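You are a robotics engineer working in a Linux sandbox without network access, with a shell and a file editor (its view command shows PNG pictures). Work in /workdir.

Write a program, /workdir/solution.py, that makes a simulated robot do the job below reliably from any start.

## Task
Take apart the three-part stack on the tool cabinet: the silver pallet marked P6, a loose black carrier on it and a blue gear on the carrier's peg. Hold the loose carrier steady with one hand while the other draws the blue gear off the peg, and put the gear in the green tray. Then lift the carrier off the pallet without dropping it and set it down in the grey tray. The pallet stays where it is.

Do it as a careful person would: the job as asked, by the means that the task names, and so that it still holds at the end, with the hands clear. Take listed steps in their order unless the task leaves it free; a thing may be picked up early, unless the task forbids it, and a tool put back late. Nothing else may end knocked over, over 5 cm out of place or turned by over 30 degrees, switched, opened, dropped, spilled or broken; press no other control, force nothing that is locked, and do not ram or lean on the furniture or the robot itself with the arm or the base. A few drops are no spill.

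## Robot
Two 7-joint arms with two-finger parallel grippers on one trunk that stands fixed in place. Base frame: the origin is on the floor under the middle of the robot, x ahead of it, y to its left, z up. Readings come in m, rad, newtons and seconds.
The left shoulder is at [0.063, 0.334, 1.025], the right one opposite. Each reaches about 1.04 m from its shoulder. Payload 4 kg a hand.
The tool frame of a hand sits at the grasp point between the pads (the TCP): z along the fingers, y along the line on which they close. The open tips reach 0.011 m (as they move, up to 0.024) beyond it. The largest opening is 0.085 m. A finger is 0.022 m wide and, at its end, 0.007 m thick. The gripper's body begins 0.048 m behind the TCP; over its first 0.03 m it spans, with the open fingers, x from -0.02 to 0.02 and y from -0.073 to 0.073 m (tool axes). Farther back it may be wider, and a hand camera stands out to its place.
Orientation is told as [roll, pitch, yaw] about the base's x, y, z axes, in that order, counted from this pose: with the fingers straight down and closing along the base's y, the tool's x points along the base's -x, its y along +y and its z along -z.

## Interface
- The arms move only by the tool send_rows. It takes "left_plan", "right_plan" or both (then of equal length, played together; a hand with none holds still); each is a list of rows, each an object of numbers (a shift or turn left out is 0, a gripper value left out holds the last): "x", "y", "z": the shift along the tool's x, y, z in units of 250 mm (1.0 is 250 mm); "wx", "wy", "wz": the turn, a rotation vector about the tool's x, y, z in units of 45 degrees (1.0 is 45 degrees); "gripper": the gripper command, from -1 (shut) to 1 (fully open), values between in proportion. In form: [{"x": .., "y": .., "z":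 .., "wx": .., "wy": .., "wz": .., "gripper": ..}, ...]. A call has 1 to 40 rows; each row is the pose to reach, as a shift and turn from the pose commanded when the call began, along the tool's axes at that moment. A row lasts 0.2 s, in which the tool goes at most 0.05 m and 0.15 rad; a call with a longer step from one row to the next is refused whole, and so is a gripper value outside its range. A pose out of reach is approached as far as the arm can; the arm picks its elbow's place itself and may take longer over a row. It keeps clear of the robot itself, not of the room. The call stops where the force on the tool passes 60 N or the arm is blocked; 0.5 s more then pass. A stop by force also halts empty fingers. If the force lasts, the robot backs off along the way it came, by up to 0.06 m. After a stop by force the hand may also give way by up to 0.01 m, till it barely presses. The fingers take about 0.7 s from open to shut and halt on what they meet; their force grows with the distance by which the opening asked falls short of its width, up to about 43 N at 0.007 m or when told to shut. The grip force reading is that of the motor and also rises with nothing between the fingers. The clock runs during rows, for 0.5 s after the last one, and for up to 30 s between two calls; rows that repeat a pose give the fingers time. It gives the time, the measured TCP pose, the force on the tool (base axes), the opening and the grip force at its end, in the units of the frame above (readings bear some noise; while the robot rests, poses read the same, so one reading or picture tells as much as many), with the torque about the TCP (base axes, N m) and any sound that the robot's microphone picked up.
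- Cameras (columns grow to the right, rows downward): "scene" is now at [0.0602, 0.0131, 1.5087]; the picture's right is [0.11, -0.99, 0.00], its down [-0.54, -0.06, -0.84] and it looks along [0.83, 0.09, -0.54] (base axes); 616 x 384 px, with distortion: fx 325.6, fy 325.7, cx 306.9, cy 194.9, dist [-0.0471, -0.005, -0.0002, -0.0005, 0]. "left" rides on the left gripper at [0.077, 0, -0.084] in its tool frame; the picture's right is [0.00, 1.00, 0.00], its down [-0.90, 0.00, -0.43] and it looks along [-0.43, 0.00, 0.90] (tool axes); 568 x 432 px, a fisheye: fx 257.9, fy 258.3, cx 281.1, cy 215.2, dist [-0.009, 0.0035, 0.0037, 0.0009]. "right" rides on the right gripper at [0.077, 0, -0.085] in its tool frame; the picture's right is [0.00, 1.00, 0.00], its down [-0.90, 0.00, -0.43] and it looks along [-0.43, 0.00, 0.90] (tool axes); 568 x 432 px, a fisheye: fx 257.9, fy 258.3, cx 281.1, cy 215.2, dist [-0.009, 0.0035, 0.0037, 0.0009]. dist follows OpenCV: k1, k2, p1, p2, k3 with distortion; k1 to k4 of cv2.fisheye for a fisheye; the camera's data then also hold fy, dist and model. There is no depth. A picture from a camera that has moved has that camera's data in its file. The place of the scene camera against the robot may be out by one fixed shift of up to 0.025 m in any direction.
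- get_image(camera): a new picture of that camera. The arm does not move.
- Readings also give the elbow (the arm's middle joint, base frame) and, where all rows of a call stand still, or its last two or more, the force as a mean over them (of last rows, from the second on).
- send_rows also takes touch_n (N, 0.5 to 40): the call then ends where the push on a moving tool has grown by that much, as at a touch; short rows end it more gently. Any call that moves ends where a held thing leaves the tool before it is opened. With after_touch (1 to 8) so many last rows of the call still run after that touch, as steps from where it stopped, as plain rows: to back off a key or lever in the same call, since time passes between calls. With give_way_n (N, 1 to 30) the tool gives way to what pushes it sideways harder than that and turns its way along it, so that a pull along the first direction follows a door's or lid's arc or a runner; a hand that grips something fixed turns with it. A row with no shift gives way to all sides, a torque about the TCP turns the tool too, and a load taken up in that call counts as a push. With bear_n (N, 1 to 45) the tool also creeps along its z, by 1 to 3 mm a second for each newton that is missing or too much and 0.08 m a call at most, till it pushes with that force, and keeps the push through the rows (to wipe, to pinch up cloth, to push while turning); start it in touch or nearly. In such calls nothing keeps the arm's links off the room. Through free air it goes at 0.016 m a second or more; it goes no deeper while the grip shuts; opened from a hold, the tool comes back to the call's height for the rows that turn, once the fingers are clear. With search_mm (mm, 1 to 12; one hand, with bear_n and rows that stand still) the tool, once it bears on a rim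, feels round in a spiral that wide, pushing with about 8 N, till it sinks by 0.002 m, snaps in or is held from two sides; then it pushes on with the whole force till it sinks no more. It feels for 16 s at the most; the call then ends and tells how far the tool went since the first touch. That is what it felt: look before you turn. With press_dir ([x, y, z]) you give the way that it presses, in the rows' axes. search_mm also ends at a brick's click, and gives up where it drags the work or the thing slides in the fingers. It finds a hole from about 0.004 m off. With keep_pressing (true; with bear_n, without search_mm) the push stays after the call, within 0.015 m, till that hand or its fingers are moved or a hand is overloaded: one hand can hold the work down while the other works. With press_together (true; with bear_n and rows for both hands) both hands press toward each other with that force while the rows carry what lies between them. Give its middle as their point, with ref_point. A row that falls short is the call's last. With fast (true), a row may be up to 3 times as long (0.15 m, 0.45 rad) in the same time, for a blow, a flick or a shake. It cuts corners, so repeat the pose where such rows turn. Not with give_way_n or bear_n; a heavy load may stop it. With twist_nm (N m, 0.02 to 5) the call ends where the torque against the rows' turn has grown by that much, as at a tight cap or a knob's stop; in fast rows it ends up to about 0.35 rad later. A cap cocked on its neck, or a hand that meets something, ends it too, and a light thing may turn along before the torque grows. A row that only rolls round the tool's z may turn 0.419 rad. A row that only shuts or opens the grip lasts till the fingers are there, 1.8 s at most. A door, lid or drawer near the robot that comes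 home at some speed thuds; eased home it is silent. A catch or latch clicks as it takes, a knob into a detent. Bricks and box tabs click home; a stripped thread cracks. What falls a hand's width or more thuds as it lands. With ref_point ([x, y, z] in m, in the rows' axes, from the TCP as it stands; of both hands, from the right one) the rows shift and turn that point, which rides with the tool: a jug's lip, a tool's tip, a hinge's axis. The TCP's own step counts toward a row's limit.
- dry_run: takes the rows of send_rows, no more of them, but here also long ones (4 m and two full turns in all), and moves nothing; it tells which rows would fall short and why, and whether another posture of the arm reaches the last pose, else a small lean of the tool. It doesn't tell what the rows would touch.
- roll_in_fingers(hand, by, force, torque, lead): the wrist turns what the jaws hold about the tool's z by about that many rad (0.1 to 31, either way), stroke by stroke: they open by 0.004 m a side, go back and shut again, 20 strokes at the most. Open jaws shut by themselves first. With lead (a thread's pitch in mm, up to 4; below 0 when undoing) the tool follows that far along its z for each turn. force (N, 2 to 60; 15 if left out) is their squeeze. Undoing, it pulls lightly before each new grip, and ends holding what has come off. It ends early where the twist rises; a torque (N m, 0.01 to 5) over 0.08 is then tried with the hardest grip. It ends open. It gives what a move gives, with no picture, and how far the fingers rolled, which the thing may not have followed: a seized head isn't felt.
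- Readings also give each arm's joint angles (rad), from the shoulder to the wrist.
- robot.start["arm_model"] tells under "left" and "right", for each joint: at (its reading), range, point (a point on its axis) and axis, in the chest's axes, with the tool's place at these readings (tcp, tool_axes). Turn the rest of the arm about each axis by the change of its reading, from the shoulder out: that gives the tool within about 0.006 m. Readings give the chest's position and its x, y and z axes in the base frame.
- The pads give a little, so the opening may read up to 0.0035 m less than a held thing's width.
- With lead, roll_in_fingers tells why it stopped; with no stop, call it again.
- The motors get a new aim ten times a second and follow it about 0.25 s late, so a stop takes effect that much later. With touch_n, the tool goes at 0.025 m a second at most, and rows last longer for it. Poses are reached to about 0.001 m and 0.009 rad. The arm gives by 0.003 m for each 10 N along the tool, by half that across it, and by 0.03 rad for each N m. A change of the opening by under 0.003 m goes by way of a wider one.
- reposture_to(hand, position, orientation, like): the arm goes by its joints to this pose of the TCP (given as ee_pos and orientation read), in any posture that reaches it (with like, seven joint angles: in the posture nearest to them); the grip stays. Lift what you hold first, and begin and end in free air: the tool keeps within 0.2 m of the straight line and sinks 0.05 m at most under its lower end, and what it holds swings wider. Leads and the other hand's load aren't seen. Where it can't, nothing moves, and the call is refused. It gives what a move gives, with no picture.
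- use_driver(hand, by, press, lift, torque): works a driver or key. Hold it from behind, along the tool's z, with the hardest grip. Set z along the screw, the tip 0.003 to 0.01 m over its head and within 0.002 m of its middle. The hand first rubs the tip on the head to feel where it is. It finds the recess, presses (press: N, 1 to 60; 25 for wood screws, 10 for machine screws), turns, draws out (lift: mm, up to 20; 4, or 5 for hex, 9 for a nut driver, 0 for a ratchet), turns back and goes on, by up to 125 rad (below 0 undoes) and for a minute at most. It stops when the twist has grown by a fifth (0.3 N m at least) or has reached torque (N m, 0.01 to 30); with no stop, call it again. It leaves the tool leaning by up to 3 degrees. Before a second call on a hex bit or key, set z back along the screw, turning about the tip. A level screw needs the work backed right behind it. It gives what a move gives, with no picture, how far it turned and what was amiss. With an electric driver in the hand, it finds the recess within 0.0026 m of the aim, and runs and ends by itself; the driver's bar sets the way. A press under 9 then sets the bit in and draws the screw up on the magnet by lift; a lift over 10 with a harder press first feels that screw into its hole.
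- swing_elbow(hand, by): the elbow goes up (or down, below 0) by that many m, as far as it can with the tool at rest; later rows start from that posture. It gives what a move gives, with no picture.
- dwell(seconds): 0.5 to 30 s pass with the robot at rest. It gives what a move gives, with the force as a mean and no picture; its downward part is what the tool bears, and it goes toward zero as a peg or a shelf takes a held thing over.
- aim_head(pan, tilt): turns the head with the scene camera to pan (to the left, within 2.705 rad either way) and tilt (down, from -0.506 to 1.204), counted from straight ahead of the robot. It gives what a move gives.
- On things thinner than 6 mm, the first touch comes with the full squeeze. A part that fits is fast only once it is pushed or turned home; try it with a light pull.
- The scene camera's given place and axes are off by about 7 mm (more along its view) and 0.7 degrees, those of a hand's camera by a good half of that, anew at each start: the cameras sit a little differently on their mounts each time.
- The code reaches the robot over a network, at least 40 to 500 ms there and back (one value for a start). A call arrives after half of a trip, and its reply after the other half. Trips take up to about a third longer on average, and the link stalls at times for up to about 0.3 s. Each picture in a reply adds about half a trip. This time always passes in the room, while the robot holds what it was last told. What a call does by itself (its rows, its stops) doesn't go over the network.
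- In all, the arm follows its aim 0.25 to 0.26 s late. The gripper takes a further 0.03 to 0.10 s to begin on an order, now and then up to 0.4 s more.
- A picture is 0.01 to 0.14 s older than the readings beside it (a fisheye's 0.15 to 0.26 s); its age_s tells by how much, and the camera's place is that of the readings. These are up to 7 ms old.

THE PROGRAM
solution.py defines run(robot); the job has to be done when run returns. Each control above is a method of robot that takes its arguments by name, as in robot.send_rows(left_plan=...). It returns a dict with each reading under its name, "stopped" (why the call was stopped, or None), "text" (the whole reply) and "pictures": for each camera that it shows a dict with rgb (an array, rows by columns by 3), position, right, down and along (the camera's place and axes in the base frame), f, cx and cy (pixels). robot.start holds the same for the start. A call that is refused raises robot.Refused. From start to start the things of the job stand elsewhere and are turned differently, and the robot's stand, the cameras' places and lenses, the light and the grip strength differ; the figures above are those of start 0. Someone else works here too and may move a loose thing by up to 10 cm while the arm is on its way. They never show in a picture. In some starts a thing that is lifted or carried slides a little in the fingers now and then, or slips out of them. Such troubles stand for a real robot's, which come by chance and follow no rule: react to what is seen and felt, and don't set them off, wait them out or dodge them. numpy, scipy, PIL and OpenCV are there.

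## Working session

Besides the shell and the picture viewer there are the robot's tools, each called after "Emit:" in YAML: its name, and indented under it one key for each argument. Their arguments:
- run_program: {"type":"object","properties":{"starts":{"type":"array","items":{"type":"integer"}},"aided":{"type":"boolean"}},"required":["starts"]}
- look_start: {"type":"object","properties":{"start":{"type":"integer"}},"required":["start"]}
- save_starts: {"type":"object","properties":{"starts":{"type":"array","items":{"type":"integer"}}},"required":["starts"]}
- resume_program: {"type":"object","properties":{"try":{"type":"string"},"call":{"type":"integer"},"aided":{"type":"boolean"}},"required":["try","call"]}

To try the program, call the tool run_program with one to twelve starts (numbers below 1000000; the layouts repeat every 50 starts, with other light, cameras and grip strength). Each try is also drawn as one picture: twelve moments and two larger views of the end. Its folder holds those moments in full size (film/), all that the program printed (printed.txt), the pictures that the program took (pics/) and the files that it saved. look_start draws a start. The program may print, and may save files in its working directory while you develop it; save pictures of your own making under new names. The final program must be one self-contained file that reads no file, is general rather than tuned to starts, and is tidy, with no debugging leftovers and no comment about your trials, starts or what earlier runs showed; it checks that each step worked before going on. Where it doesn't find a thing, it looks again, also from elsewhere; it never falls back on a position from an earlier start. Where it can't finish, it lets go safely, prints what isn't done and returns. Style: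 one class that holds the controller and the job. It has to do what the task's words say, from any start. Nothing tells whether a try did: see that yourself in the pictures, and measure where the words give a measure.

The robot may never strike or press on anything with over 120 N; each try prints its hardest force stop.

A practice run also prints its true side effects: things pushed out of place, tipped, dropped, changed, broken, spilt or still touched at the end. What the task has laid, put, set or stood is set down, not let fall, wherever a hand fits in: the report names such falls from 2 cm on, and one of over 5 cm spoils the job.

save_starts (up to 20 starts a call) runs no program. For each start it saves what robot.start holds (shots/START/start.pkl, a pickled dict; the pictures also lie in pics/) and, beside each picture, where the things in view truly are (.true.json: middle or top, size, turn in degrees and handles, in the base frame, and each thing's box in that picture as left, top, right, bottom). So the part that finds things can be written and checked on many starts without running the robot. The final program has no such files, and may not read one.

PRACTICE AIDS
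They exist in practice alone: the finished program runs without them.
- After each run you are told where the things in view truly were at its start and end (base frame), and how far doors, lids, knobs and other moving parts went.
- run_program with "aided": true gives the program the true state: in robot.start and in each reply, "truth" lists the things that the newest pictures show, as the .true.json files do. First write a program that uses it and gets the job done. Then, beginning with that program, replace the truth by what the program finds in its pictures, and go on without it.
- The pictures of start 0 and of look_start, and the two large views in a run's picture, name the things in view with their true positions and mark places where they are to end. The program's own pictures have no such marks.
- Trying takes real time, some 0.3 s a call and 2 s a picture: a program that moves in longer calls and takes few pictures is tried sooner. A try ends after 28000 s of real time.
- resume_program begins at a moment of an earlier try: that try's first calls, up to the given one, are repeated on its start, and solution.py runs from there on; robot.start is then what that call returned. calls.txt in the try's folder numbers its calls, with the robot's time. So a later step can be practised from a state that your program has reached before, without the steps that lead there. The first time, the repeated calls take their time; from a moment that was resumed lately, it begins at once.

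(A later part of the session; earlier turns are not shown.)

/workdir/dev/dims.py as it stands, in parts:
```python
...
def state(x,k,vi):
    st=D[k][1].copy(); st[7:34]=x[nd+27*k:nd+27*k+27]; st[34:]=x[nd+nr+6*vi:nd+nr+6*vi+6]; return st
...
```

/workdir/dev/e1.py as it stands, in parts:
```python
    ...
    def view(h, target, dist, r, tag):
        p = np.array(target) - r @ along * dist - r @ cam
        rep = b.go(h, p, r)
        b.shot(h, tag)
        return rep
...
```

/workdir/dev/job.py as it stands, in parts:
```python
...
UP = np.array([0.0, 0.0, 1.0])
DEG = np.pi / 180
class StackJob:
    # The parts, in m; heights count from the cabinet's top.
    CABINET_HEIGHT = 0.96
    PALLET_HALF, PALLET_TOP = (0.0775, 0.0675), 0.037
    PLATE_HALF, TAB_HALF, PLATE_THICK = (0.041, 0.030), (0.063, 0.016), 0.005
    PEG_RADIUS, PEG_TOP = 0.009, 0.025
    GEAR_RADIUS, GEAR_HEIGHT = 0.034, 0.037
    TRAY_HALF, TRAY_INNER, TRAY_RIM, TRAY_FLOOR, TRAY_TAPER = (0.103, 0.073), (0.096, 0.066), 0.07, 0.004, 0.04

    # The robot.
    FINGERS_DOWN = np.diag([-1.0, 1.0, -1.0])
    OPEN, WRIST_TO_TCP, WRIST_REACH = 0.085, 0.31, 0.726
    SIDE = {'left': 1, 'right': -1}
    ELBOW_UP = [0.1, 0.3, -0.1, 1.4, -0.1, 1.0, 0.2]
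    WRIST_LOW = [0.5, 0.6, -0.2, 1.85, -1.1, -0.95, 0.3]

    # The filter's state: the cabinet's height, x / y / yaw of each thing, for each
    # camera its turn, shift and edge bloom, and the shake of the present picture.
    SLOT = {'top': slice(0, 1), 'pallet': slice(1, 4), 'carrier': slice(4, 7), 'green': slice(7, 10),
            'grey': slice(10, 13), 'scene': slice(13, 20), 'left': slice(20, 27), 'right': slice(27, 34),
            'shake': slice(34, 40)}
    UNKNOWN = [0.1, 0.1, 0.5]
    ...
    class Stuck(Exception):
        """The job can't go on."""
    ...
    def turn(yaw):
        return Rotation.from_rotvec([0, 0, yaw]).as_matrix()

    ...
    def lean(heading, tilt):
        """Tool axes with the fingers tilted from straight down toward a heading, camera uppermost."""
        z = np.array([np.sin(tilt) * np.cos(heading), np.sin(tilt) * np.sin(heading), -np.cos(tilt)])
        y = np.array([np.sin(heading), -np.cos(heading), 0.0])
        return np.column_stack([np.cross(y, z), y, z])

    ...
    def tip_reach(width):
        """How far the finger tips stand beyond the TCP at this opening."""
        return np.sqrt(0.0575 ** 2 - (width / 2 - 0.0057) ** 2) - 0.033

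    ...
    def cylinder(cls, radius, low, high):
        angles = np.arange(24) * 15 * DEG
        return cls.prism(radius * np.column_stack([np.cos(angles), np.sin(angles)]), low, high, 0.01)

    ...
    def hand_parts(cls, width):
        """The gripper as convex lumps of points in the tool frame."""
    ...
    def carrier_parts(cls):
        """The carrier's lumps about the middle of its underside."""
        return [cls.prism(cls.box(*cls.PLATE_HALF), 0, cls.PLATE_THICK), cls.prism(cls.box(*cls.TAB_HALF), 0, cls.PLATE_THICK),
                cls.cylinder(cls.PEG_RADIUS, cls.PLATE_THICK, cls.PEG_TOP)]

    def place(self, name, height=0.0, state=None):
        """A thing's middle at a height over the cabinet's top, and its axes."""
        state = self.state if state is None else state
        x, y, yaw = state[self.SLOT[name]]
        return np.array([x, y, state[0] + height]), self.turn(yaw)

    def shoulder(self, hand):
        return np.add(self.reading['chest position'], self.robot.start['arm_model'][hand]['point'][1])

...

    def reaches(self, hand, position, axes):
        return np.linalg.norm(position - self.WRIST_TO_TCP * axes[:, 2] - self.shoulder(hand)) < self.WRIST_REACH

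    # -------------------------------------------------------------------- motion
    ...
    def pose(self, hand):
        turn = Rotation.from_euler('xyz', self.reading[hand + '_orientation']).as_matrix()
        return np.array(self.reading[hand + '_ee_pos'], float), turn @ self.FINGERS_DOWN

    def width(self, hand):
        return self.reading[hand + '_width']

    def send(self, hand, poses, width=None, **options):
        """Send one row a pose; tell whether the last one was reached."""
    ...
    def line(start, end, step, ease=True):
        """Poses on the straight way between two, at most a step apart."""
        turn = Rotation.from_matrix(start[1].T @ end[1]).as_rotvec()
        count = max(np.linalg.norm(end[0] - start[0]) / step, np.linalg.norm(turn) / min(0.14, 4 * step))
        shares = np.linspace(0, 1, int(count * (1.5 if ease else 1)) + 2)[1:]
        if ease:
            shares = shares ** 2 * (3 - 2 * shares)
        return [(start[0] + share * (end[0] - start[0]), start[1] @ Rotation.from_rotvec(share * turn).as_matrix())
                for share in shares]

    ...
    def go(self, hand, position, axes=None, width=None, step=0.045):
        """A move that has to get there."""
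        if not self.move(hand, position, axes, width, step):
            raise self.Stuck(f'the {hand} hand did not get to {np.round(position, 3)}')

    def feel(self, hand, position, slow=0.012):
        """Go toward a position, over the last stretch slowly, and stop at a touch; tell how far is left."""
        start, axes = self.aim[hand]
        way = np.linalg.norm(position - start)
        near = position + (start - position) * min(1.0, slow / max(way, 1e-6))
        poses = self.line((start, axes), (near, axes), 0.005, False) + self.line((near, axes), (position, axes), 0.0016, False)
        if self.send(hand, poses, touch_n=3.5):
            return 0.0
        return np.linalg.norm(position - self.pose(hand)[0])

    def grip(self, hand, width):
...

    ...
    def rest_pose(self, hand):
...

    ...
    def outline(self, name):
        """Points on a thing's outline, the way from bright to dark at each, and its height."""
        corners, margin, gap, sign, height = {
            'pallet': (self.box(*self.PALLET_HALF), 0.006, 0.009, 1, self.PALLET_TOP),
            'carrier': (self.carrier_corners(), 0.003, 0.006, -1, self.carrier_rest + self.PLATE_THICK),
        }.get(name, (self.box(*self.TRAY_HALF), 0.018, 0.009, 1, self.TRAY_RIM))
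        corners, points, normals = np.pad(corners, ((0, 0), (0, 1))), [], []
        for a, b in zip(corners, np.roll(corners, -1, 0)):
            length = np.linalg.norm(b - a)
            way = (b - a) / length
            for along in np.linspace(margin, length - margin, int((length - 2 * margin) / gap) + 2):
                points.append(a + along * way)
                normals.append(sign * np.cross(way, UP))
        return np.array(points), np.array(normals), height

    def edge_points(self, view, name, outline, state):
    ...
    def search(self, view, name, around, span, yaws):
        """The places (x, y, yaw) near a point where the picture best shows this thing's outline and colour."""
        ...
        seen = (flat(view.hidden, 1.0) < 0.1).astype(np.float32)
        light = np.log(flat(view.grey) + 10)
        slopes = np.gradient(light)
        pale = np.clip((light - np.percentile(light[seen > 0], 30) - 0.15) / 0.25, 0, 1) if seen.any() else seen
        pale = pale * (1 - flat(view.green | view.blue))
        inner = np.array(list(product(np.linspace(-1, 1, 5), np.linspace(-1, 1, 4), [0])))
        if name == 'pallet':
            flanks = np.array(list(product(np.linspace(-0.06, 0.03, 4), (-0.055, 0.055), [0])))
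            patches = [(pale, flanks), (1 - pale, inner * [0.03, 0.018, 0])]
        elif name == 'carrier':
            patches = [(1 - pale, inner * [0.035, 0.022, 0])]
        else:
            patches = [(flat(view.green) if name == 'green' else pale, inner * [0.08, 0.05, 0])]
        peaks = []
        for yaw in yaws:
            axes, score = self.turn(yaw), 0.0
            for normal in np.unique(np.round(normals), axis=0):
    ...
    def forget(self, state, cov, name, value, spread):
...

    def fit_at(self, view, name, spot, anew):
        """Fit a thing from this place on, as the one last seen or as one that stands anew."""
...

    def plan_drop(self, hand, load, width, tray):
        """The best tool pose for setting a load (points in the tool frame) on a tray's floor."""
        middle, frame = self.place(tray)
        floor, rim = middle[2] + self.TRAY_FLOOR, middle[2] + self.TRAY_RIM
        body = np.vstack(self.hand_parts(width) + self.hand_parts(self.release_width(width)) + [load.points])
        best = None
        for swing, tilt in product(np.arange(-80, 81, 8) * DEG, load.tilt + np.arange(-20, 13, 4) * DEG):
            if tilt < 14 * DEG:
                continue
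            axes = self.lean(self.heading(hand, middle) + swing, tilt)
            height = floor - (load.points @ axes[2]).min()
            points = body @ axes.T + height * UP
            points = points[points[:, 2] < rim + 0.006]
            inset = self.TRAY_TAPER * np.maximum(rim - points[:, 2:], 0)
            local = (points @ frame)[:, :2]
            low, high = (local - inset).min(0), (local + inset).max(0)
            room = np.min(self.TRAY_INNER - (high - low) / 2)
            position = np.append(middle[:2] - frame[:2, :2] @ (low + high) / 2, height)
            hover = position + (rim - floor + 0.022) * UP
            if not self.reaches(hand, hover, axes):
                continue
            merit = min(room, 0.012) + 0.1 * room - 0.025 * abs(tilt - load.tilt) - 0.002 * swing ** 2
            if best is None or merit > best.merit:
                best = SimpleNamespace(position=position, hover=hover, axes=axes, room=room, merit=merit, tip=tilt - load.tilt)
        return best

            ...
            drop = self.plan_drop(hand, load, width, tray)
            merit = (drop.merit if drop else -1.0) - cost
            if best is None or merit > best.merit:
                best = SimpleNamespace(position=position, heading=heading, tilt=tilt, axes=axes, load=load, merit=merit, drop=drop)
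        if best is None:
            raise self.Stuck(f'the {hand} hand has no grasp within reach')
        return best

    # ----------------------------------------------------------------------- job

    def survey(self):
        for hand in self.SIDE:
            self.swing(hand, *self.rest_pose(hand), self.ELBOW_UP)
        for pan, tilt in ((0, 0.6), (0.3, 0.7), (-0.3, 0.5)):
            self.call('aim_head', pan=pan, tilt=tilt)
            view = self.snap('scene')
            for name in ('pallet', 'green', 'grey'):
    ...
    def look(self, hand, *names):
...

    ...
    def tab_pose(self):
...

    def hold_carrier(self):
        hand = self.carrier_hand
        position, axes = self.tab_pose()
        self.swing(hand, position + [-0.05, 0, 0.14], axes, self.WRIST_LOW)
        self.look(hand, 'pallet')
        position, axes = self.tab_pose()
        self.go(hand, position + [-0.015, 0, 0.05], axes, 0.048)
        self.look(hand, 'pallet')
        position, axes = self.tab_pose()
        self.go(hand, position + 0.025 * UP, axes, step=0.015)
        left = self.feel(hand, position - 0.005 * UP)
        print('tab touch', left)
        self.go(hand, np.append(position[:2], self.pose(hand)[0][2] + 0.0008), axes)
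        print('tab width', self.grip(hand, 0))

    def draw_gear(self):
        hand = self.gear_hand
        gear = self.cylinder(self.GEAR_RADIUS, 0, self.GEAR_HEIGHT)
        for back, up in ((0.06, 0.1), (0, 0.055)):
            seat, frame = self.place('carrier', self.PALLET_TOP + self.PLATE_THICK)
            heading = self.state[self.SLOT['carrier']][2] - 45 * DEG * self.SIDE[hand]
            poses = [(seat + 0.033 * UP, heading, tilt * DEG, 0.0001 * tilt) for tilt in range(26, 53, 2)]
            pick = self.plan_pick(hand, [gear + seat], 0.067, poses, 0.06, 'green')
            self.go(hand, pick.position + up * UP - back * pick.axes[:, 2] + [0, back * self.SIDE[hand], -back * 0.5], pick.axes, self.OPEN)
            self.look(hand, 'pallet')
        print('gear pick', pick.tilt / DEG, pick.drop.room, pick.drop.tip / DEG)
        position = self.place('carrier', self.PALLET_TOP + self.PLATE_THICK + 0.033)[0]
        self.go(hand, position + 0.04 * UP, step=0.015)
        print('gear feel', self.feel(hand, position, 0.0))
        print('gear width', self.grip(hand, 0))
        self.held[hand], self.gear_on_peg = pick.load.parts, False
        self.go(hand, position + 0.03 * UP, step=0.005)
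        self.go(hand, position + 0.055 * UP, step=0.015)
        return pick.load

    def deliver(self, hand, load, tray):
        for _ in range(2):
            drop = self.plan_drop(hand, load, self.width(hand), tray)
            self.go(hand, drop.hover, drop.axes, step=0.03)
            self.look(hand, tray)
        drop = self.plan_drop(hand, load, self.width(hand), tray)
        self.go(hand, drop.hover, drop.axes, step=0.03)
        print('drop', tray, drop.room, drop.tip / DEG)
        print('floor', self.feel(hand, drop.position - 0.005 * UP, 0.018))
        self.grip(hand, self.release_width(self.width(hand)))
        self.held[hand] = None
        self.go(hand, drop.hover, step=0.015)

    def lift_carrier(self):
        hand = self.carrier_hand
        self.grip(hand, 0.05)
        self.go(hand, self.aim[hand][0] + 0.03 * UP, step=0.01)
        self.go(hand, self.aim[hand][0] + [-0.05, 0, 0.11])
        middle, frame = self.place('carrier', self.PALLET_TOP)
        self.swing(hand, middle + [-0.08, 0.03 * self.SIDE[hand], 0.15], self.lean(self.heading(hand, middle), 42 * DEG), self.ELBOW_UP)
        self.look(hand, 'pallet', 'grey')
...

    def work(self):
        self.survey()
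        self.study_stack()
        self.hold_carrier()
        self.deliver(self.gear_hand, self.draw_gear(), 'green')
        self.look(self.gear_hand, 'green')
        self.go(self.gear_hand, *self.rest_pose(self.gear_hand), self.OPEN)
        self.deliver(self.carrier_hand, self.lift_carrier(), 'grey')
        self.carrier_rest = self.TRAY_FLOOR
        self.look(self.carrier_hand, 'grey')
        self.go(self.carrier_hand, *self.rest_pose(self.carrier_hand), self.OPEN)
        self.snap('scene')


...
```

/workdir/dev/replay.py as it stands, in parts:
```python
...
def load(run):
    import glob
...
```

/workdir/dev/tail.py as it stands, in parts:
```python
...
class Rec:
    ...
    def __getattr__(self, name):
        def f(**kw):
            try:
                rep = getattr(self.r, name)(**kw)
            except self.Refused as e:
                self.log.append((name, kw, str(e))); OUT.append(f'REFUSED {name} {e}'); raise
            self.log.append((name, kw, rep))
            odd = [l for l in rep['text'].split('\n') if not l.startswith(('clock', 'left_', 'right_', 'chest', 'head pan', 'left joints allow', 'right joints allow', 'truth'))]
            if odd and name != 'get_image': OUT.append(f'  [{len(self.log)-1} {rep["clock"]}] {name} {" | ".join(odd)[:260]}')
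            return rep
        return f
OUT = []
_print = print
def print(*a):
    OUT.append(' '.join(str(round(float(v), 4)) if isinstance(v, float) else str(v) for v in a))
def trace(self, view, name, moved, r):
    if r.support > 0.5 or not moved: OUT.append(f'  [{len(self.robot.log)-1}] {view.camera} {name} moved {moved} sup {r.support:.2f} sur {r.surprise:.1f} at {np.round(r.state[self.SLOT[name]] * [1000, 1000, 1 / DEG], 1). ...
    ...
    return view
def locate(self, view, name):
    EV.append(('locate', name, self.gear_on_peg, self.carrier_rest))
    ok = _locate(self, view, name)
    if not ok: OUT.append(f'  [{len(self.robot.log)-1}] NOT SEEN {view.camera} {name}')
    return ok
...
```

```bash
cd /workdir && cp dev/job.py dev/job_v1.py && python3 - <<'E'
import re
s=open('dev/job.py').read()
s=s.replace("""    PALLET_HALF, PALLET_TOP = (0.0775, 0.0675), 0.037
""","""    PALLET_HALF, PALLET_TOP = (0.077, 0.067), 0.037
""")
s=s.replace("""    TRAY_HALF, TRAY_INNER, TRAY_RIM, TRAY_FLOOR, TRAY_TAPER = (0.103, 0.073), (0.096, 0.066), 0.07, 0.004, 0.04
""","""    TRAY_HALF, TRAY_INNER, TRAY_RIM, TRAY_FLOOR = (0.1038, 0.0738), (0.096, 0.066), 0.07, 0.004
    ROUNDING = 0.0015  # a rounded edge shows this much under the top face
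""")
s=s.replace("""    OPEN, WRIST_TO_TCP, WRIST_REACH = 0.085, 0.31, 0.726
""","""    OPEN, RELEASE, WRIST_TO_TCP, WRIST_REACH = 0.085, 0.008, 0.31, 0.726
""")
s=s.replace("""        return np.array(points), np.array(normals), height
""","""        return np.array(points), np.array(normals), height - self.ROUNDING
""")
a=s.index("    def plan_drop"); b=s.index("    # ----------------------------------------------------------------------- job")
s=s[:a]+'''    def over(self, hand, spot, height):
        """The pose this high over a planned one, tilted further where the reach asks for that."""
        position = spot.position + height * UP
        for tilt in np.arange(spot.tilt, 70 * DEG, DEG):
            if self.reaches(hand, position, self.lean(spot.heading, tilt)):
                break
        return position, self.lean(spot.heading, tilt)

    def apart(self, hand, position, axes):
        """Whether a pose keeps this hand and wrist clear of the other ones."""
        other = self.aim['right' if hand == 'left' else 'left']
        ours, theirs = (at - np.linspace(0.06, 0.34, 8)[:, None] * turned[:, 2] for at, turned in ((position, axes), other))
        return np.linalg.norm(ours[:, None] - theirs, axis=2).min() > 0.165

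    def plan_drop(self, hand, load, tray):
        """The best pose for setting a load on a tray's floor. Only where the hand can't fit in is a gap left under it."""
        middle, frame = self.place(tray)
        floor, rim = middle[2] + self.TRAY_FLOOR, middle[2] + self.TRAY_RIM
        points = np.vstack(load.parts)
        body = np.vstack(self.hand_parts(load.width) + self.hand_parts(load.width + self.RELEASE) + [points])
        swings = np.arange(-80, 81, 5) * DEG
        headings = self.heading(hand, middle) + swings
        turns = np.array([(frame.T @ self.turn(heading))[:2, :2] for heading in headings])
        options = []
        for gap, tip in product((0.0, 0.012, 0.028, 0.042), np.arange(-20, 13, 4) * DEG):
            axes = self.lean(0.0, max(load.tilt + tip, 0.0))
            height = floor + gap + load.depth
            inside = (body @ axes.T)[body @ axes[2] + height < rim + 0.006, :2]
            spread = turns @ cv2.convexHull(inside.astype(np.float32))[:, 0].T
            for swing, heading, low, high in zip(swings, headings, spread.min(2), spread.max(2)):
                spare = self.TRAY_INNER - (high - low) / 2
                merit = min(spare.min(), 0.012) + 0.05 * spare.min() - 0.025 * abs(tip) - 0.002 * swing ** 2 - 1.5 * gap
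                if spare.min() > 0.005 and load.tilt + tip > 10 * DEG:
                    options.append(SimpleNamespace(
                        merit=merit, heading=heading, tilt=load.tilt + tip, gap=gap, height=height, centre=-(low + high) / 2,
                        play=spare - min(spare.min(), 0.012), early=-(points @ axes[2]).min() - load.depth, room=spare.min()))
        for drop in sorted(options, key=lambda option: -option.merit):
            axes = self.lean(drop.heading, drop.tilt)
            toward = np.sign(((self.shoulder(hand) - middle + self.WRIST_TO_TCP * axes[:, 2]) @ frame)[:2])
            for share in (0.0, 0.5, 1.0):
                drop.position = np.append(middle[:2] + frame[:2, :2] @ (drop.centre + share * toward * drop.play), drop.height)
                drop.hover = self.TRAY_RIM - self.TRAY_FLOOR - drop.gap + 0.02 + max(drop.early, 0.0)
                if (self.reaches(hand, drop.position + 0.012 * UP, axes) and self.apart(hand, drop.position, axes)
                        and self.reaches(hand, *self.over(hand, drop, drop.hover))):
                    return drop
        return None

    def plan_pick(self, hand, lumps, width, grasps, tray):
        """Of these (position, heading, tilt, cost), the grasp that is in reach and suits the tray best."""
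        best = None
        for position, heading, tilt, cost in sorted(grasps, key=lambda grasp: grasp[3]):
            axes = self.lean(heading, tilt)
            if best is not None and best.merit > 0.012 - cost:
                break
            if not self.reaches(hand, position + 0.03 * UP, axes):
                continue
            pick = SimpleNamespace(position=position, heading=heading, tilt=tilt, width=width,
                                   depth=position[2] - np.vstack(lumps)[:, 2].min(),
                                   parts=[(lump - position) @ axes for lump in lumps])
            pick.drop = self.plan_drop(hand, pick, tray)
            pick.merit = (pick.drop.merit if pick.drop else -1.0) - cost
            if best is None or pick.merit > best.merit:
                best = pick
        if best is None:
            raise self.Stuck(f'the {hand} hand has no grasp within reach')
        return best

'''+s[b:]
open('dev/job.py','w').write(s)
E
cat > dev/plans.py <<'E'
import sys,pickle,time; sys.path.insert(0,'/workdir/dev')
from job import *
class R: start=pickle.load(open('/workdir/shots/0/start.pkl','rb'))
rng=np.random.default_rng(0)
def gear(j):
    seat=j.place('carrier',0.042)[0]
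    g=[(seat+0.033*UP,-45*DEG,t*DEG,0.00004*t) for t in range(22,51,4)]
    return j.plan_pick('left',[j.cylinder(0.034,0,0.037)+seat],0.067,g,'green')
def carrier(j):
    hand='right'
    middle, frame = j.place('carrier', j.PALLET_TOP)
    corner = [-0.011, 0, j.tip_reach(2 * j.PEG_RADIUS)]
    poses = []
    for swing, tilt in product(np.arange(-48, 49, 12) * DEG, np.arange(22, 55, 4) * DEG):
        heading = j.heading(hand, middle) + swing
        poses.append((middle + (j.PLATE_THICK + 0.002) * UP - j.lean(heading, tilt) @ corner, heading, tilt, 0.002 * swing ** 2+0.002*tilt))
    return j.plan_pick(hand, [part @ frame.T + middle for part in j.carrier_parts()], 0.018, poses, 'grey')
if __name__=='__main__':
  for i in range(int(sys.argv[1])):
    j=StackJob(R); sx,sy=rng.uniform(0.8,0.85),rng.uniform(-0.05,0.08)
    j.state[1:4]=j.state[4:7]=sx,sy,0
    j.state[7:10]=sx+rng.uniform(-0.12,0.16),sy+rng.uniform(0.16,0.28),rng.uniform(-90,90)*DEG*rng.choice([0.3,1])
    j.state[10:13]=sx+rng.uniform(-0.12,0.16),sy-rng.uniform(0.16,0.28),rng.uniform(-90,90)*DEG*rng.choice([0.3,1])
    j.aim['right']=j.tab_pose()
    t=time.time(); p=gear(j); t1=time.time()-t
    j.aim['left']=j.rest_pose('left')
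    t=time.time(); q=carrier(j); t2=time.time()-t
    f=lambda p,n:f"{np.round(j.state[j.SLOT[n]]*[1,1,1/DEG],2)} pick {p.heading/DEG:.0f}/{p.tilt/DEG:.0f} "+(f"drop {p.drop.heading/DEG:.0f}/{p.drop.tilt/DEG:.0f} room {p.drop.room*1e3:.0f} gap {p.drop.gap*1e3:.0f}" if p.drop else 'NONE')
    bad=lambda p: p.drop is None or p.drop.merit<0.008
    if bad(p): print('gear',round(sx,2),round(sy,2),f(p,'green'),round(t1,2))
    if bad(q): print('carr',round(sx,2),round(sy,2),f(q,'grey'),round(t2,2))
E
python3 dev/plans.py 100
```

```text
gear 0.85 0.04 [  0.91   0.28 -19.99] pick -45/42 drop 31/42 room 7 gap 12 0.23
carr 0.85 0.04 [  0.93  -0.18 -10.25] pick 25/42 drop 15/38 room 17 gap 12 1.73
gear 0.82 0.07 [0.97 0.27 3.86] pick -45/38 drop -9/38 room 13 gap 28 0.37
gear 0.84 -0.02 [ 0.9   0.15 17.96] pick -45/42 drop -42/42 room 12 gap 12 0.14
gear 0.83 -0.01 [ 0.9   0.17 23.87] pick -45/38 drop -26/34 room 7 gap 0 0.18
carr 0.82 0.07 [ 0.97 -0.14 46.39] pick 16/50 drop 32/50 room 13 gap 28 1.68
gear 0.82 0.02 [ 0.92  0.23 42.21] pick -45/42 drop -22/42 room 15 gap 12 0.21
carr 0.82 0.02 [ 0.97 -0.15 41.22] pick 13/46 drop 26/46 room 15 gap 28 2.33
carr 0.85 0.08 [ 0.77 -0.2  70.19] pick 27/42 drop 66/30 room 11 gap 0 0.62
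carr 0.84 -0.02 [  0.95  -0.25 -38.08] pick 34/38 drop 6/42 room 10 gap 12 2.01
gear 0.82 0.06 [ 0.88  0.33 -7.05] pick -45/34 drop 40/34 room 6 gap 0 0.25
gear 0.83 -0.01 [  0.91   0.26 -20.15] pick -45/42 drop 30/42 room 7 gap 12 0.27
gear 0.82 0.08 [  0.92   0.27 -41.43] pick -45/42 drop 21/42 room 13 gap 12 0.47
carr 0.82 0.08 [  0.95  -0.14 -28.03] pick 40/42 drop 12/42 room 23 gap 28 2.32
carr 0.85 -0.01 [ 1.   -0.28 44.68] pick -14/50 drop 8/50 room 10 gap 28 3.77
carr 0.85 0.03 [ 0.89 -0.21 24.97] pick 12/42 drop 14/34 room 10 gap 0 1.58
gear 0.8 0.01 [  0.89   0.2  -20.15] pick -45/38 drop 26/38 room 7 gap 12 0.46
gear 0.84 0.01 [ 0.98  0.26 22.43] pick -45/46 drop -14/46 room 8 gap 28 0.28
carr 0.82 0.06 [ 0.94 -0.15 -9.42] pick 27/38 drop 17/42 room 15 gap 12 2.51
carr 0.85 0.05 [ 0.93 -0.2  16.16] pick 26/42 drop 14/42 room 6 gap 0 2.22
carr 0.84 0.06 [ 0.95 -0.15 86.34] pick 51/46 drop -8/46 room 17 gap 28 2.7
gear 0.85 0.02 [ 0.94  0.29 -1.29] pick -45/42 drop -13/38 room 12 gap 28 0.38
carr 0.85 0.02 [ 0.93 -0.18 48.18] pick -0/42 drop 20/38 room 10 gap 12 2.77
gear 0.83 -0.04 [ 0.82  0.13 -1.29] pick -45/42 drop -65/34 room 15 gap 0 0.2
gear 0.85 0.04 [0.96 0.31 4.5 ] pick -45/42 drop -7/38 room 12 gap 28 0.32
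carr 0.85 0.04 [ 0.93 -0.19 17.6 ] pick 25/42 drop 14/42 room 6 gap 0 1.58
gear 0.83 0.06 [  0.99   0.26 -17.76] pick -45/42 drop 0/42 room 9 gap 28 0.7
gear 0.83 -0.01 [  0.76   0.23 -24.69] pick -45/42 drop 37/34 room 13 gap 0 0.18
carr 0.83 -0.01 [ 0.98 -0.19  0.66] pick 23/46 drop 14/46 room 20 gap 28 3.13
gear 0.8 -0.03 [ 0.93  0.23 10.23] pick -45/34 drop -7/34 room 12 gap 28 0.49
gear 0.84 0.03 [  0.89   0.2  -13.69] pick -45/38 drop 31/38 room 7 gap 12 0.26
carr 0.84 0.03 [ 0.83 -0.25 76.27] pick 49/42 drop -43/34 room 12 gap 0 1.76
gear 0.81 0.03 [  0.88   0.2  -10.12] pick -45/38 drop 31/38 room 6 gap 12 0.5
carr 0.81 0.03 [  0.94  -0.17 -46.99] pick 38/38 drop 10/42 room 9 gap 12 3.92
carr 0.83 0.01 [ 0.94 -0.25 -5.87] pick 24/38 drop 10/38 room 16 gap 12 2.52
carr 0.82 0.06 [  0.96  -0.2  -57.77] pick 39/46 drop 13/46 room 15 gap 28 3.41
gear 0.84 -0.04 [  0.84   0.17 -16.08] pick -45/42 drop 38/34 room 9 gap 0 0.23
gear 0.85 -0.02 [ 0.96  0.17 15.55] pick -45/42 drop -16/42 room 9 gap 28 0.19
gear 0.85 0.06 [0.95 0.33 7.1 ] pick -45/38 drop -6/38 room 12 gap 28 0.3
gear 0.83 0.03 [ 0.92  0.25 -6.68] pick -45/38 drop 4/38 room 12 gap 28 0.26
gear 0.84 0.06 [ 0.91  0.26 13.63] pick -45/38 drop -35/38 room 9 gap 12 0.21
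carr 0.84 0.06 [  0.98  -0.15 -60.34] pick 51/50 drop 17/50 room 14 gap 28 1.53
carr 0.84 0.07 [  0.89  -0.12 -68.82] pick 39/42 drop 10/38 room 13 gap 12 1.0
gear 0.83 0.0 [  0.88   0.23 -28.74] pick -45/38 drop 23/34 room 8 gap 0 0.23
gear 0.82 0.02 [ 0.98  0.23 61.74] pick -45/46 drop -21/46 room 28 gap 28 0.46
carr 0.82 0.02 [  0.94  -0.25 -12.86] pick 25/38 drop 5/38 room 16 gap 12 1.75
gear 0.83 -0.02 [ 0.97  0.2  49.24] pick -45/50 drop -24/50 room 22 gap 28 0.19
gear 0.84 0.01 [  0.84   0.21 -14.51] pick -45/42 drop 41/34 room 10 gap 0 0.13
gear 0.84 0.01 [ 0.92  0.21 70.18] pick -45/38 drop -18/38 room 25 gap 12 0.22
gear 0.82 -0.03 [  0.89   0.22 -18.15] pick -45/38 drop 27/38 room 7 gap 12 0.21
gear 0.84 -0.03 [ 0.79  0.22 -2.64] pick -45/42 drop -64/34 room 13 gap 0 0.12
carr 0.82 -0.0 [  0.93  -0.27 -22.92] pick 36/42 drop 9/42 room 8 gap 0 1.79
carr 0.82 -0.02 [  0.97  -0.18 -23.43] pick 23/46 drop -0/46 room 21 gap 28 3.21
gear 0.81 -0.04 [ 0.89  0.22 21.08] pick -45/38 drop -33/34 room 9 gap 0 0.18
carr 0.84 0.03 [  0.84  -0.23 -87.38] pick 37/42 drop -7/30 room 12 gap 0 1.33
carr 0.82 0.06 [  0.97  -0.2  -67.97] pick 39/46 drop 3/46 room 15 gap 28 2.18
carr 0.81 0.03 [ 0.93 -0.15  3.03] pick 26/38 drop 17/38 room 16 gap 12 2.04
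carr 0.81 0.06 [ 0.92 -0.12 44.57] pick 16/38 drop 24/38 room 9 gap 12 1.65
gear 0.82 -0.01 [  0.91   0.25 -31.96] pick -45/38 drop 20/38 room 10 gap 12 0.26
carr 0.82 -0.01 [  0.98  -0.28 -11.35] pick 23/46 drop 8/46 room 21 gap 28 2.68
gear 0.84 -0.04 [  0.98   0.21 -54.56] pick -45/50 drop 3/50 room 13 gap 28 0.24
gear 0.83 -0.02 [  0.88   0.14 -20.97] pick -45/42 drop 27/42 room 6 gap 12 0.17
gear 0.81 0.01 [  0.97   0.17 -23.22] pick -45/42 drop -5/42 room 9 gap 28 0.37
gear 0.85 0.0 [  0.96   0.27 -14.78] pick -45/42 drop 1/38 room 12 gap 28 0.22
gear 0.83 -0.03 [0.92 0.19 8.83] pick -45/42 drop -29/38 room 5 gap 12 0.18
carr 0.85 0.05 [ 0.94 -0.15 64.18] pick 2/46 drop 32/46 room 11 gap 28 1.18
gear 0.84 0.06 [ 0.88  0.31 -8.75] pick -45/38 drop 38/34 room 6 gap 0 0.18
carr 0.84 0.06 [  0.96  -0.19 -46.23] pick 27/42 drop 14/42 room 16 gap 28 1.14
gear 0.83 0.06 [0.88 0.28 3.04] pick -45/38 drop -44/34 room 6 gap 0 0.19
```

```bash
cd /workdir && python3 - <<'E'
s=open('dev/job.py').read()
a=s.index("    def over("); b=s.index("    def plan_pick")
s=s[:a]+'''    def over(self, hand, spot, height):
        """The pose this high over a planned one, tilted further where the reach asks for that."""
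        position = spot.position + height * UP
        for tilt in np.arange(spot.tilt, 70 * DEG, DEG / 2):
            if self.reaches(hand, position, self.lean(spot.heading, tilt)[:, 2]):
                break
        return position, self.lean(spot.heading, tilt)

    def apart(self, hand, positions, ways):
        """Which of these TCP positions and finger directions keep the hand and wrist clear of the other ones."""
        position, axes = self.aim[self.OTHER[hand]]
        back = np.linspace(0.06, 0.34, 6)[:, None]
        ours, theirs = positions[:, None] - back * ways[:, None], position - back * axes[:, 2]
        return np.linalg.norm(ours[:, :, None] - theirs, axis=3).min((1, 2)) > 0.165

    def plan_drop(self, hand, load, tray):
        """The best pose for setting a load on a tray's floor; a gap is left under it only where the hand can't fit in."""
        middle, frame = self.place(tray)
        points = np.vstack(load.parts)
        body = np.vstack(self.hand_parts(load.width) + self.hand_parts(load.width + self.RELEASE) + [points])
        swings = np.arange(-80, 81, 4) * DEG
        headings = self.heading(hand, middle) + swings
        turns = Rotation.from_rotvec(np.outer(headings, UP)).as_matrix()
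        best = None
        for gap, tip in product((0.0, 0.007, 0.014, 0.024, 0.034), np.arange(-20, 13, 2) * DEG):
            cost = 0.6 * gap + 0.025 * abs(tip)
            if load.tilt + tip < 10 * DEG or (best is not None and best.merit > 0.014 - cost):
                continue
            axes, height = self.lean(0.0, load.tilt + tip), self.TRAY_FLOOR + gap + load.depth
            inside = body[body @ axes[2] + height < self.TRAY_RIM + 0.005] @ axes[:2].T
            spread = (frame.T @ turns)[:, :2, :2] @ cv2.convexHull(inside.astype(np.float32))[:, 0].T
            low, high, ways = spread.min(2), spread.max(2), turns @ axes[:, 2]
            spare = self.TRAY_INNER - (high - low) / 2
            toward = np.sign((self.shoulder(hand) - middle + self.WRIST_TO_TCP * ways) @ frame[:, :2])
            for margin in (0.04, 0.02, 0.012, 0.009, 0.006):
                room = np.minimum(spare.min(1), margin)
                spots = middle + height * UP + (toward * np.maximum(spare - margin, 0) - (low + high) / 2) @ frame[:, :2].T
                fine = (room > 0.005) & self.reaches(hand, spots + 0.006 * UP, ways) & self.apart(hand, spots, ways)
                merit = np.where(fine, np.minimum(room, 0.012) + 0.05 * room - 0.002 * swings ** 2 - cost, -1.0)
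                pick = merit.argmax()
                if fine[pick] and (best is None or merit[pick] > best.merit):
                    early = max(-(points @ axes[2]).min() - load.depth, 0.0)
                    best = SimpleNamespace(position=spots[pick], heading=headings[pick], tilt=load.tilt + tip, gap=gap, early=early,
                                           hover=self.TRAY_RIM + 0.016 - gap + early, merit=merit[pick], room=room[pick])
        return best

'''+s[b:]
s=s.replace("""    def reaches(self, hand, position, axes):
        return np.linalg.norm(position - self.WRIST_TO_TCP * axes[:, 2] - self.shoulder(hand)) < self.WRIST_REACH
""","""    def reaches(self, hand, position, way):
        return np.linalg.norm(position - self.WRIST_TO_TCP * way - self.shoulder(hand), axis=-1) < self.WRIST_REACH
""")
s=s.replace("position + 0.03 * UP, axes):","position + 0.03 * UP, axes[:, 2]):")
s=s.replace("""    SIDE = {'left': 1, 'right': -1}
""","""    SIDE, OTHER = {'left': 1, 'right': -1}, {'left': 'right', 'right': 'left'}
""")
s=s.replace("0.31, 0.726","0.31, 0.727")
open('dev/job.py','w').write(s)
s=open('dev/plans.py').read()
s=s.replace("range(22,51,4)","range(22,51,2)").replace("p.drop.merit<0.008","p.drop.merit<0.003").replace("uniform(-0.12,0.16)","uniform(-0.12,0.12)")
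open('dev/plans.py','w').write(s)
E
python3 dev/plans.py 100
```

```text
gear 0.82 0.07 [0.93 0.27 3.86] pick -45/36 drop -28/36 room 5 gap 14 1.14
carr 0.85 -0.01 [ 0.96 -0.28 44.68] pick -2/42 drop 15/42 room 9 gap 14 2.98
gear 0.84 0.01 [ 0.94  0.26 22.43] pick -45/42 drop -25/42 room 7 gap 14 0.64
carr 0.84 0.06 [ 0.92 -0.15 86.34] pick 39/42 drop -12/40 room 11 gap 14 1.89
gear 0.85 0.02 [ 0.91  0.29 -1.29] pick -45/40 drop -43/40 room 6 gap 14 0.53
gear 0.85 0.04 [0.92 0.31 4.5 ] pick -45/38 drop -34/38 room 11 gap 24 0.63
gear 0.83 0.06 [  0.95   0.26 -17.76] pick -45/34 drop -1/34 room 10 gap 24 0.84
gear 0.85 -0.02 [ 0.93  0.17 15.55] pick -45/42 drop -31/42 room 7 gap 14 0.39
gear 0.85 0.06 [0.92 0.33 7.1 ] pick -45/40 drop -37/40 room 6 gap 14 0.56
gear 0.83 0.03 [ 0.89  0.25 -6.68] pick -45/38 drop 30/32 room 5 gap 7 0.55
gear 0.83 -0.02 [  0.86   0.14 -20.97] pick -45/40 drop 26/34 room 6 gap 0 0.4
gear 0.81 0.01 [  0.93   0.17 -23.22] pick -45/42 drop 17/42 room 5 gap 14 0.81
gear 0.85 0.0 [  0.92   0.27 -14.78] pick -45/40 drop 28/40 room 6 gap 14 0.55
carr 0.85 0.05 [ 0.91 -0.15 64.18] pick 50/46 drop -24/42 room 11 gap 14 1.76
```

```bash
cd /workdir && python3 dev/replay.py 8_0:26,54,74 8_21:37
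```

```text
NOT SEEN 8_0 26 left pallet
NOT SEEN 8_0 54 right pallet
NOT SEEN 8_21 9 right grey
NOT SEEN 8_21 37 left green
NOT SEEN 8_21 40 left green
NOT SEEN 8_21 46 left green
```

View /tmp/m.png

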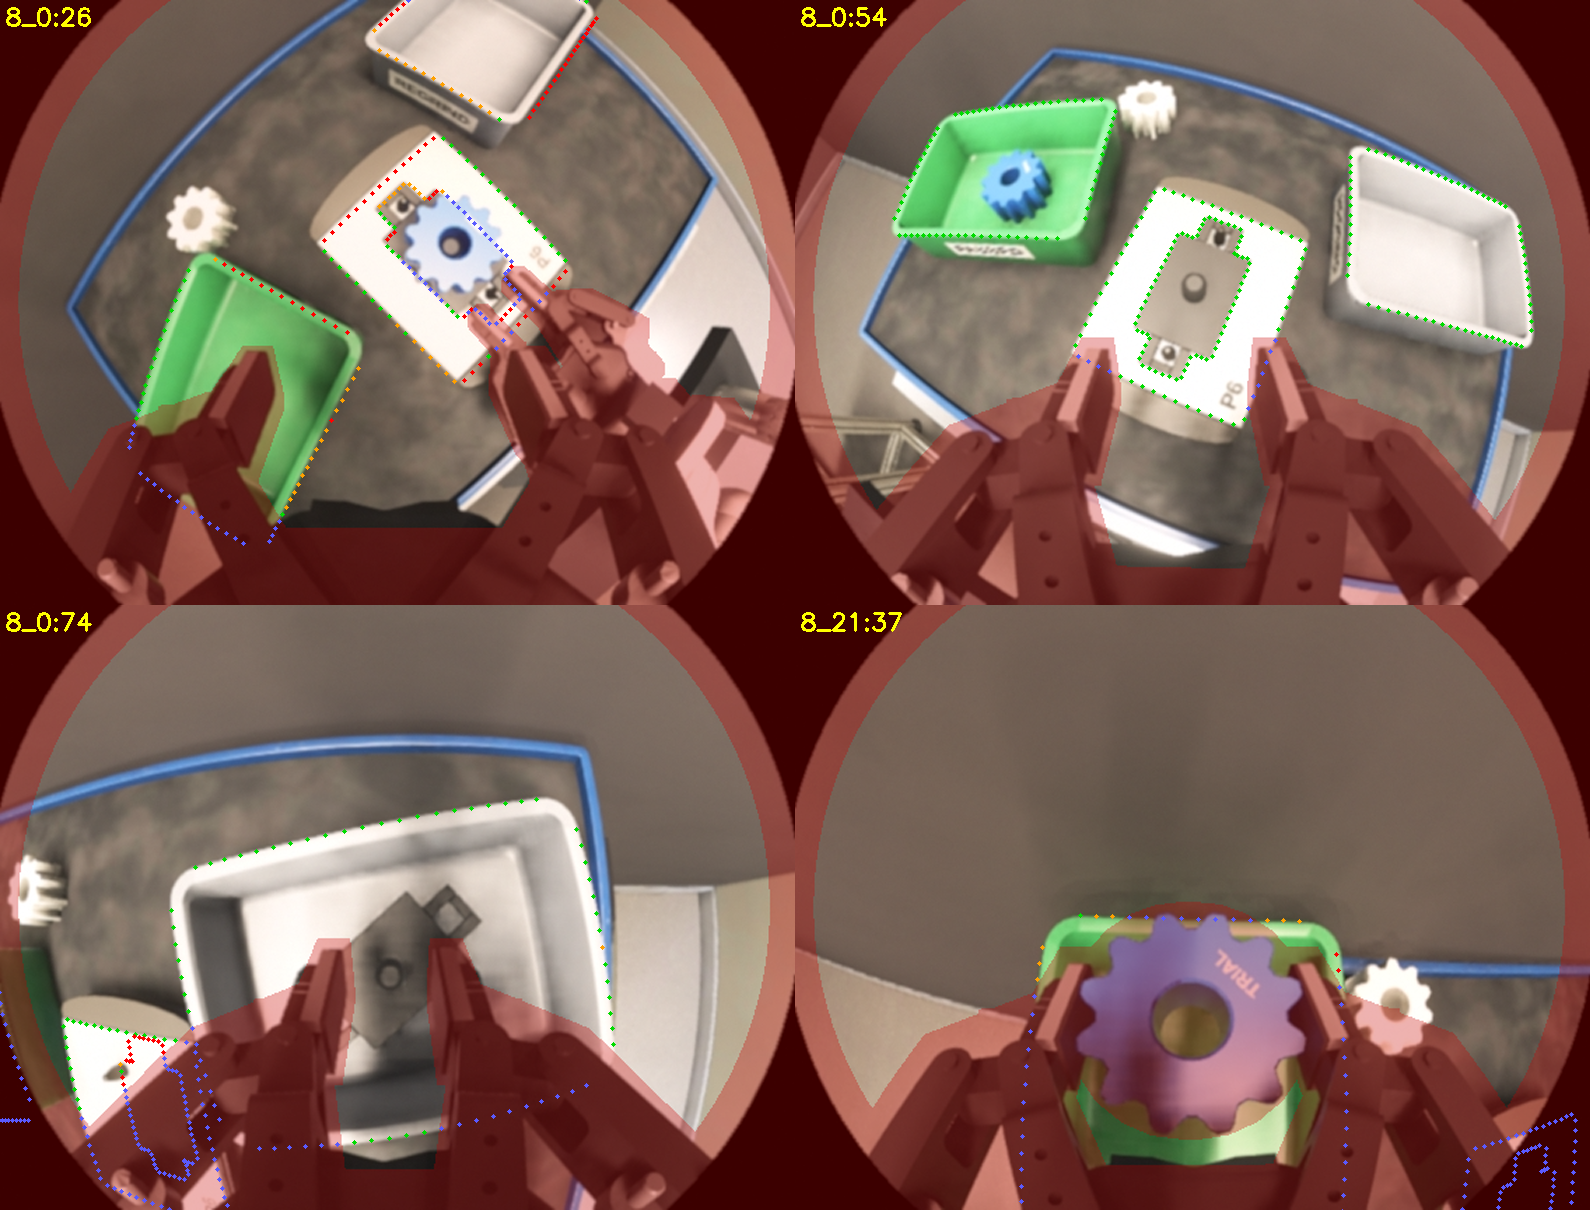

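```bash
cd /workdir && python3 - <<'E'
s=open('dev/job.py').read()
s=s.replace("patches = [(pale, flanks), (1 - pale, inner * [0.03, 0.018, 0])]","patches = [(pale, flanks), (1 - 0.4 * pale, inner * [0.03, 0.018, 0])]")
a=s.index("    def locate("); b=s.index("    def trace(")
s=s[:a]+'''    def fits(self, view, name):
        """Fits of a thing: where it was, close by, and anywhere it may have been put."""
        slot = self.SLOT[name]
        if name in self.found:
            around, span = self.state[slot], 0.16
            doubt = np.sqrt(np.trace(self.cov[slot, slot][:2, :2]))
            yield self.fit_at(view, name, around, False)
            for spot in self.search(view, name, around, 0.016 + 2 * doubt, around[2] + np.array([-4, 0, 4]) * DEG)[:1]:
                yield self.fit_at(view, name, spot, False)
        elif view.camera == 'scene':
            around, span = np.array([0.8, 0.0, 0.0]), 0.48
        else:
            around, span = self.pose(view.camera)[0] * [1, 1, 0], 0.3
        spots = self.search(view, name, around, span, np.arange(-90, 90, 5) * DEG)
        yield from sorted((self.fit_at(view, name, spot, True) for spot in spots), key=lambda fit: -fit.support)

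    def locate(self, view, name):
        """Bring a thing's place up to date from a picture; tell whether it was seen."""
        for fit in self.fits(view, name):
            if fit.support > 0.78 and fit.surprise < 30:
                self.state, self.cov = fit.state, fit.cov
                self.forget(self.state, self.cov, 'shake', 0.0, self.SHAKE)
                self.found.add(name)
                return True
        return False

'''+s[b:]
a=s.index("    def draw_gear("); b=s.index("    def work(")
s=s[:a]+'''    def draw_gear(self):
        hand = self.gear_hand
        gear = self.cylinder(self.GEAR_RADIUS, 0, self.GEAR_HEIGHT)
        for back, up in ((0.06, 0.1), (0, 0.055)):
            seat, frame = self.place('carrier', self.PALLET_TOP + self.PLATE_THICK)
            heading = self.state[self.SLOT['carrier']][2] - 45 * DEG * self.SIDE[hand]
            poses = [(seat + 0.033 * UP, heading, tilt * DEG, 0.00004 * tilt) for tilt in range(26, 51, 2)]
            pick = self.plan_pick(hand, [gear + seat], 0.067, poses, 'green')
            position, axes = self.over(hand, pick, 0.055)
            self.go(hand, position + (up - 0.055) * UP - back * axes[:, 2] + [0, back * self.SIDE[hand], -back * 0.5], axes, self.OPEN)
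            self.look(hand, 'pallet')
        print('gear pick', pick.tilt / DEG, pick.drop and vars(pick.drop))
        pick.position = self.place('carrier', self.PALLET_TOP + self.PLATE_THICK + 0.033)[0]
        self.go(hand, *self.over(hand, pick, 0.04), step=0.015)
        print('gear feel', self.feel(hand, *self.over(hand, pick, 0), 0.0))
        print('gear width', self.grip(hand, 0))
        self.held[hand], self.gear_on_peg = pick.parts, False
        self.go(hand, *self.over(hand, pick, 0.03), step=0.005)
        self.go(hand, *self.over(hand, pick, 0.055), step=0.015)
        return pick

    def deliver(self, hand, load, tray):
        for _ in range(2):
            drop = self.plan_drop(hand, load, tray)
            self.go(hand, *self.over(hand, drop, drop.hover), step=0.03)
            self.look(hand, tray) or self.look('scene', tray)
            print('width', self.width(hand))
        drop = self.plan_drop(hand, load, tray)
        self.go(hand, *self.over(hand, drop, drop.hover), step=0.03)
        print('drop', tray, drop.heading / DEG, drop.tilt / DEG, 'room', drop.room, 'gap', drop.gap, 'tip', (drop.tilt - load.tilt) / DEG, 'early', drop.early)
        print('floor', self.feel(hand, *self.over(hand, drop, -0.005), 0.016 + drop.early))
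        self.grip(hand, self.width(hand) + self.RELEASE)
        self.held[hand] = None
        self.go(hand, *self.over(hand, drop, drop.hover), step=0.015)

    def lift_carrier(self):
        hand = self.carrier_hand
        self.grip(hand, 0.05)
        self.go(hand, self.aim[hand][0] + 0.03 * UP, step=0.01)
        self.go(hand, self.aim[hand][0] + [-0.05, 0, 0.11])
        middle, frame = self.place('carrier', self.PALLET_TOP)
        self.swing(hand, middle + [-0.08, 0.03 * self.SIDE[hand], 0.15], self.lean(self.heading(hand, middle), 42 * DEG), self.ELBOW_UP)
        self.look(hand, 'pallet', 'grey')
        middle, frame = self.place('carrier', self.PALLET_TOP)
        corner = [-0.011, 0, self.tip_reach(2 * self.PEG_RADIUS)]
        poses = []
        for swing, tilt in product(np.arange(-48, 49, 12) * DEG, np.arange(22, 55, 4) * DEG):
            heading = self.heading(hand, middle) + swing
            poses.append((middle + (self.PLATE_THICK + 0.002) * UP - self.lean(heading, tilt) @ corner, heading, tilt,
                          0.002 * swing ** 2 + 0.002 * tilt))
        pick = self.plan_pick(hand, [part @ frame.T + middle for part in self.carrier_parts()], 0.018, poses, 'grey')
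        print('carrier pick', pick.heading / DEG, pick.tilt / DEG)
        self.go(hand, *self.over(hand, pick, 0.045), 0.045)
        self.look(hand, 'pallet')
        pick.position = pick.position + self.place('carrier', self.PALLET_TOP)[0] - middle
        self.go(hand, *self.over(hand, pick, 0.03), step=0.015)
        print('peg feel', self.feel(hand, *self.over(hand, pick, 0), 0.006))
        print('peg width', self.grip(hand, 0))
        self.held[hand] = pick.parts
        self.go(hand, *self.over(hand, pick, 0.028), step=0.005)
        self.go(hand, *self.over(hand, pick, 0.055), step=0.015)
        return pick

'''+s[b:]
s=s.replace('''    def feel(self, hand, position, slow=0.012):
        """Go toward a position, over the last stretch slowly, and stop at a touch; tell how far is left."""
        start, axes = self.aim[hand]
        way = np.linalg.norm(position - start)
        near = position + (start - position) * min(1.0, slow / max(way, 1e-6))
        poses = self.line((start, axes), (near, axes), 0.005, False) + self.line((near, axes), (position, axes), 0.0016, False)
        if self.send(hand, poses, touch_n=3.5):
            return 0.0
        return np.linalg.norm(position - self.pose(hand)[0])
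''','''    def feel(self, hand, position, axes, slow=0.012):
        """Go toward a pose, over the last stretch slowly, and stop at a touch; tell how far is left."""
        poses = self.line(self.aim[hand], (position, axes), 0.0016, False)
        poses = [pose for count, pose in enumerate(poses, 1) if count % 3 == 0 or np.linalg.norm(pose[0] - position) < slow + 1e-6]
        if self.send(hand, poses, touch_n=3.5):
            return 0.0
        return np.linalg.norm(position - self.pose(hand)[0])
''')
s=s.replace("count = max(np.linalg.norm(end[0] - start[0]) / step, np.linalg.norm(turn) / min(0.14, 4 * step))","count = max(np.linalg.norm(end[0] - start[0]) / step, np.linalg.norm(turn) / min(0.14, 5 * step))")
s=s.replace("left = self.feel(hand, position - 0.005 * UP)","left = self.feel(hand, position - 0.005 * UP, axes)")
open('dev/job.py','w').write(s)
s=open('dev/tail.py').read()
s=s.replace("""            if odd and name""","""            for t in rep.get('truth', []):
                c = np.array(t.get('centre', t.get('top'))); old = SEEN.get(t['name'])
                if old is None or np.linalg.norm(old - c) > 0.003:
                    OUT.append(f'    TRUTH [{len(self.log)-1}] {t["name"]} {c.tolist()} yaw {t.get("yaw")} tilt {t.get("tilt")} size {t["size"]}' + (' MOVED' if old is not None and ('tray' in t['name'] or 'pallet' in t['name']) else ''))
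                    SEEN[t['name']] = c
            if odd and name""").replace("OUT = []\n","OUT = []\nSEEN = {}\n")
open('dev/tail.py','w').write(s)
E
python3 dev/replay.py 8_0:26 8_21:9 8_2:9 8_4:9 8_22:9 8_27:9; cat dev/job.py dev/tail.py > solution.py
```

```text
NOT SEEN 8_21 9 right grey
NOT SEEN 8_21 37 left green
NOT SEEN 8_21 40 left green
NOT SEEN 8_21 46 left green
NOT SEEN 8_22 9 right grey
NOT SEEN 8_27 6 scene pallet
NOT SEEN 8_27 8 scene pallet
NOT SEEN 8_27 11 right grey
NOT SEEN 8_27 14 right grey
NOT SEEN 8_27 56 right grey
```

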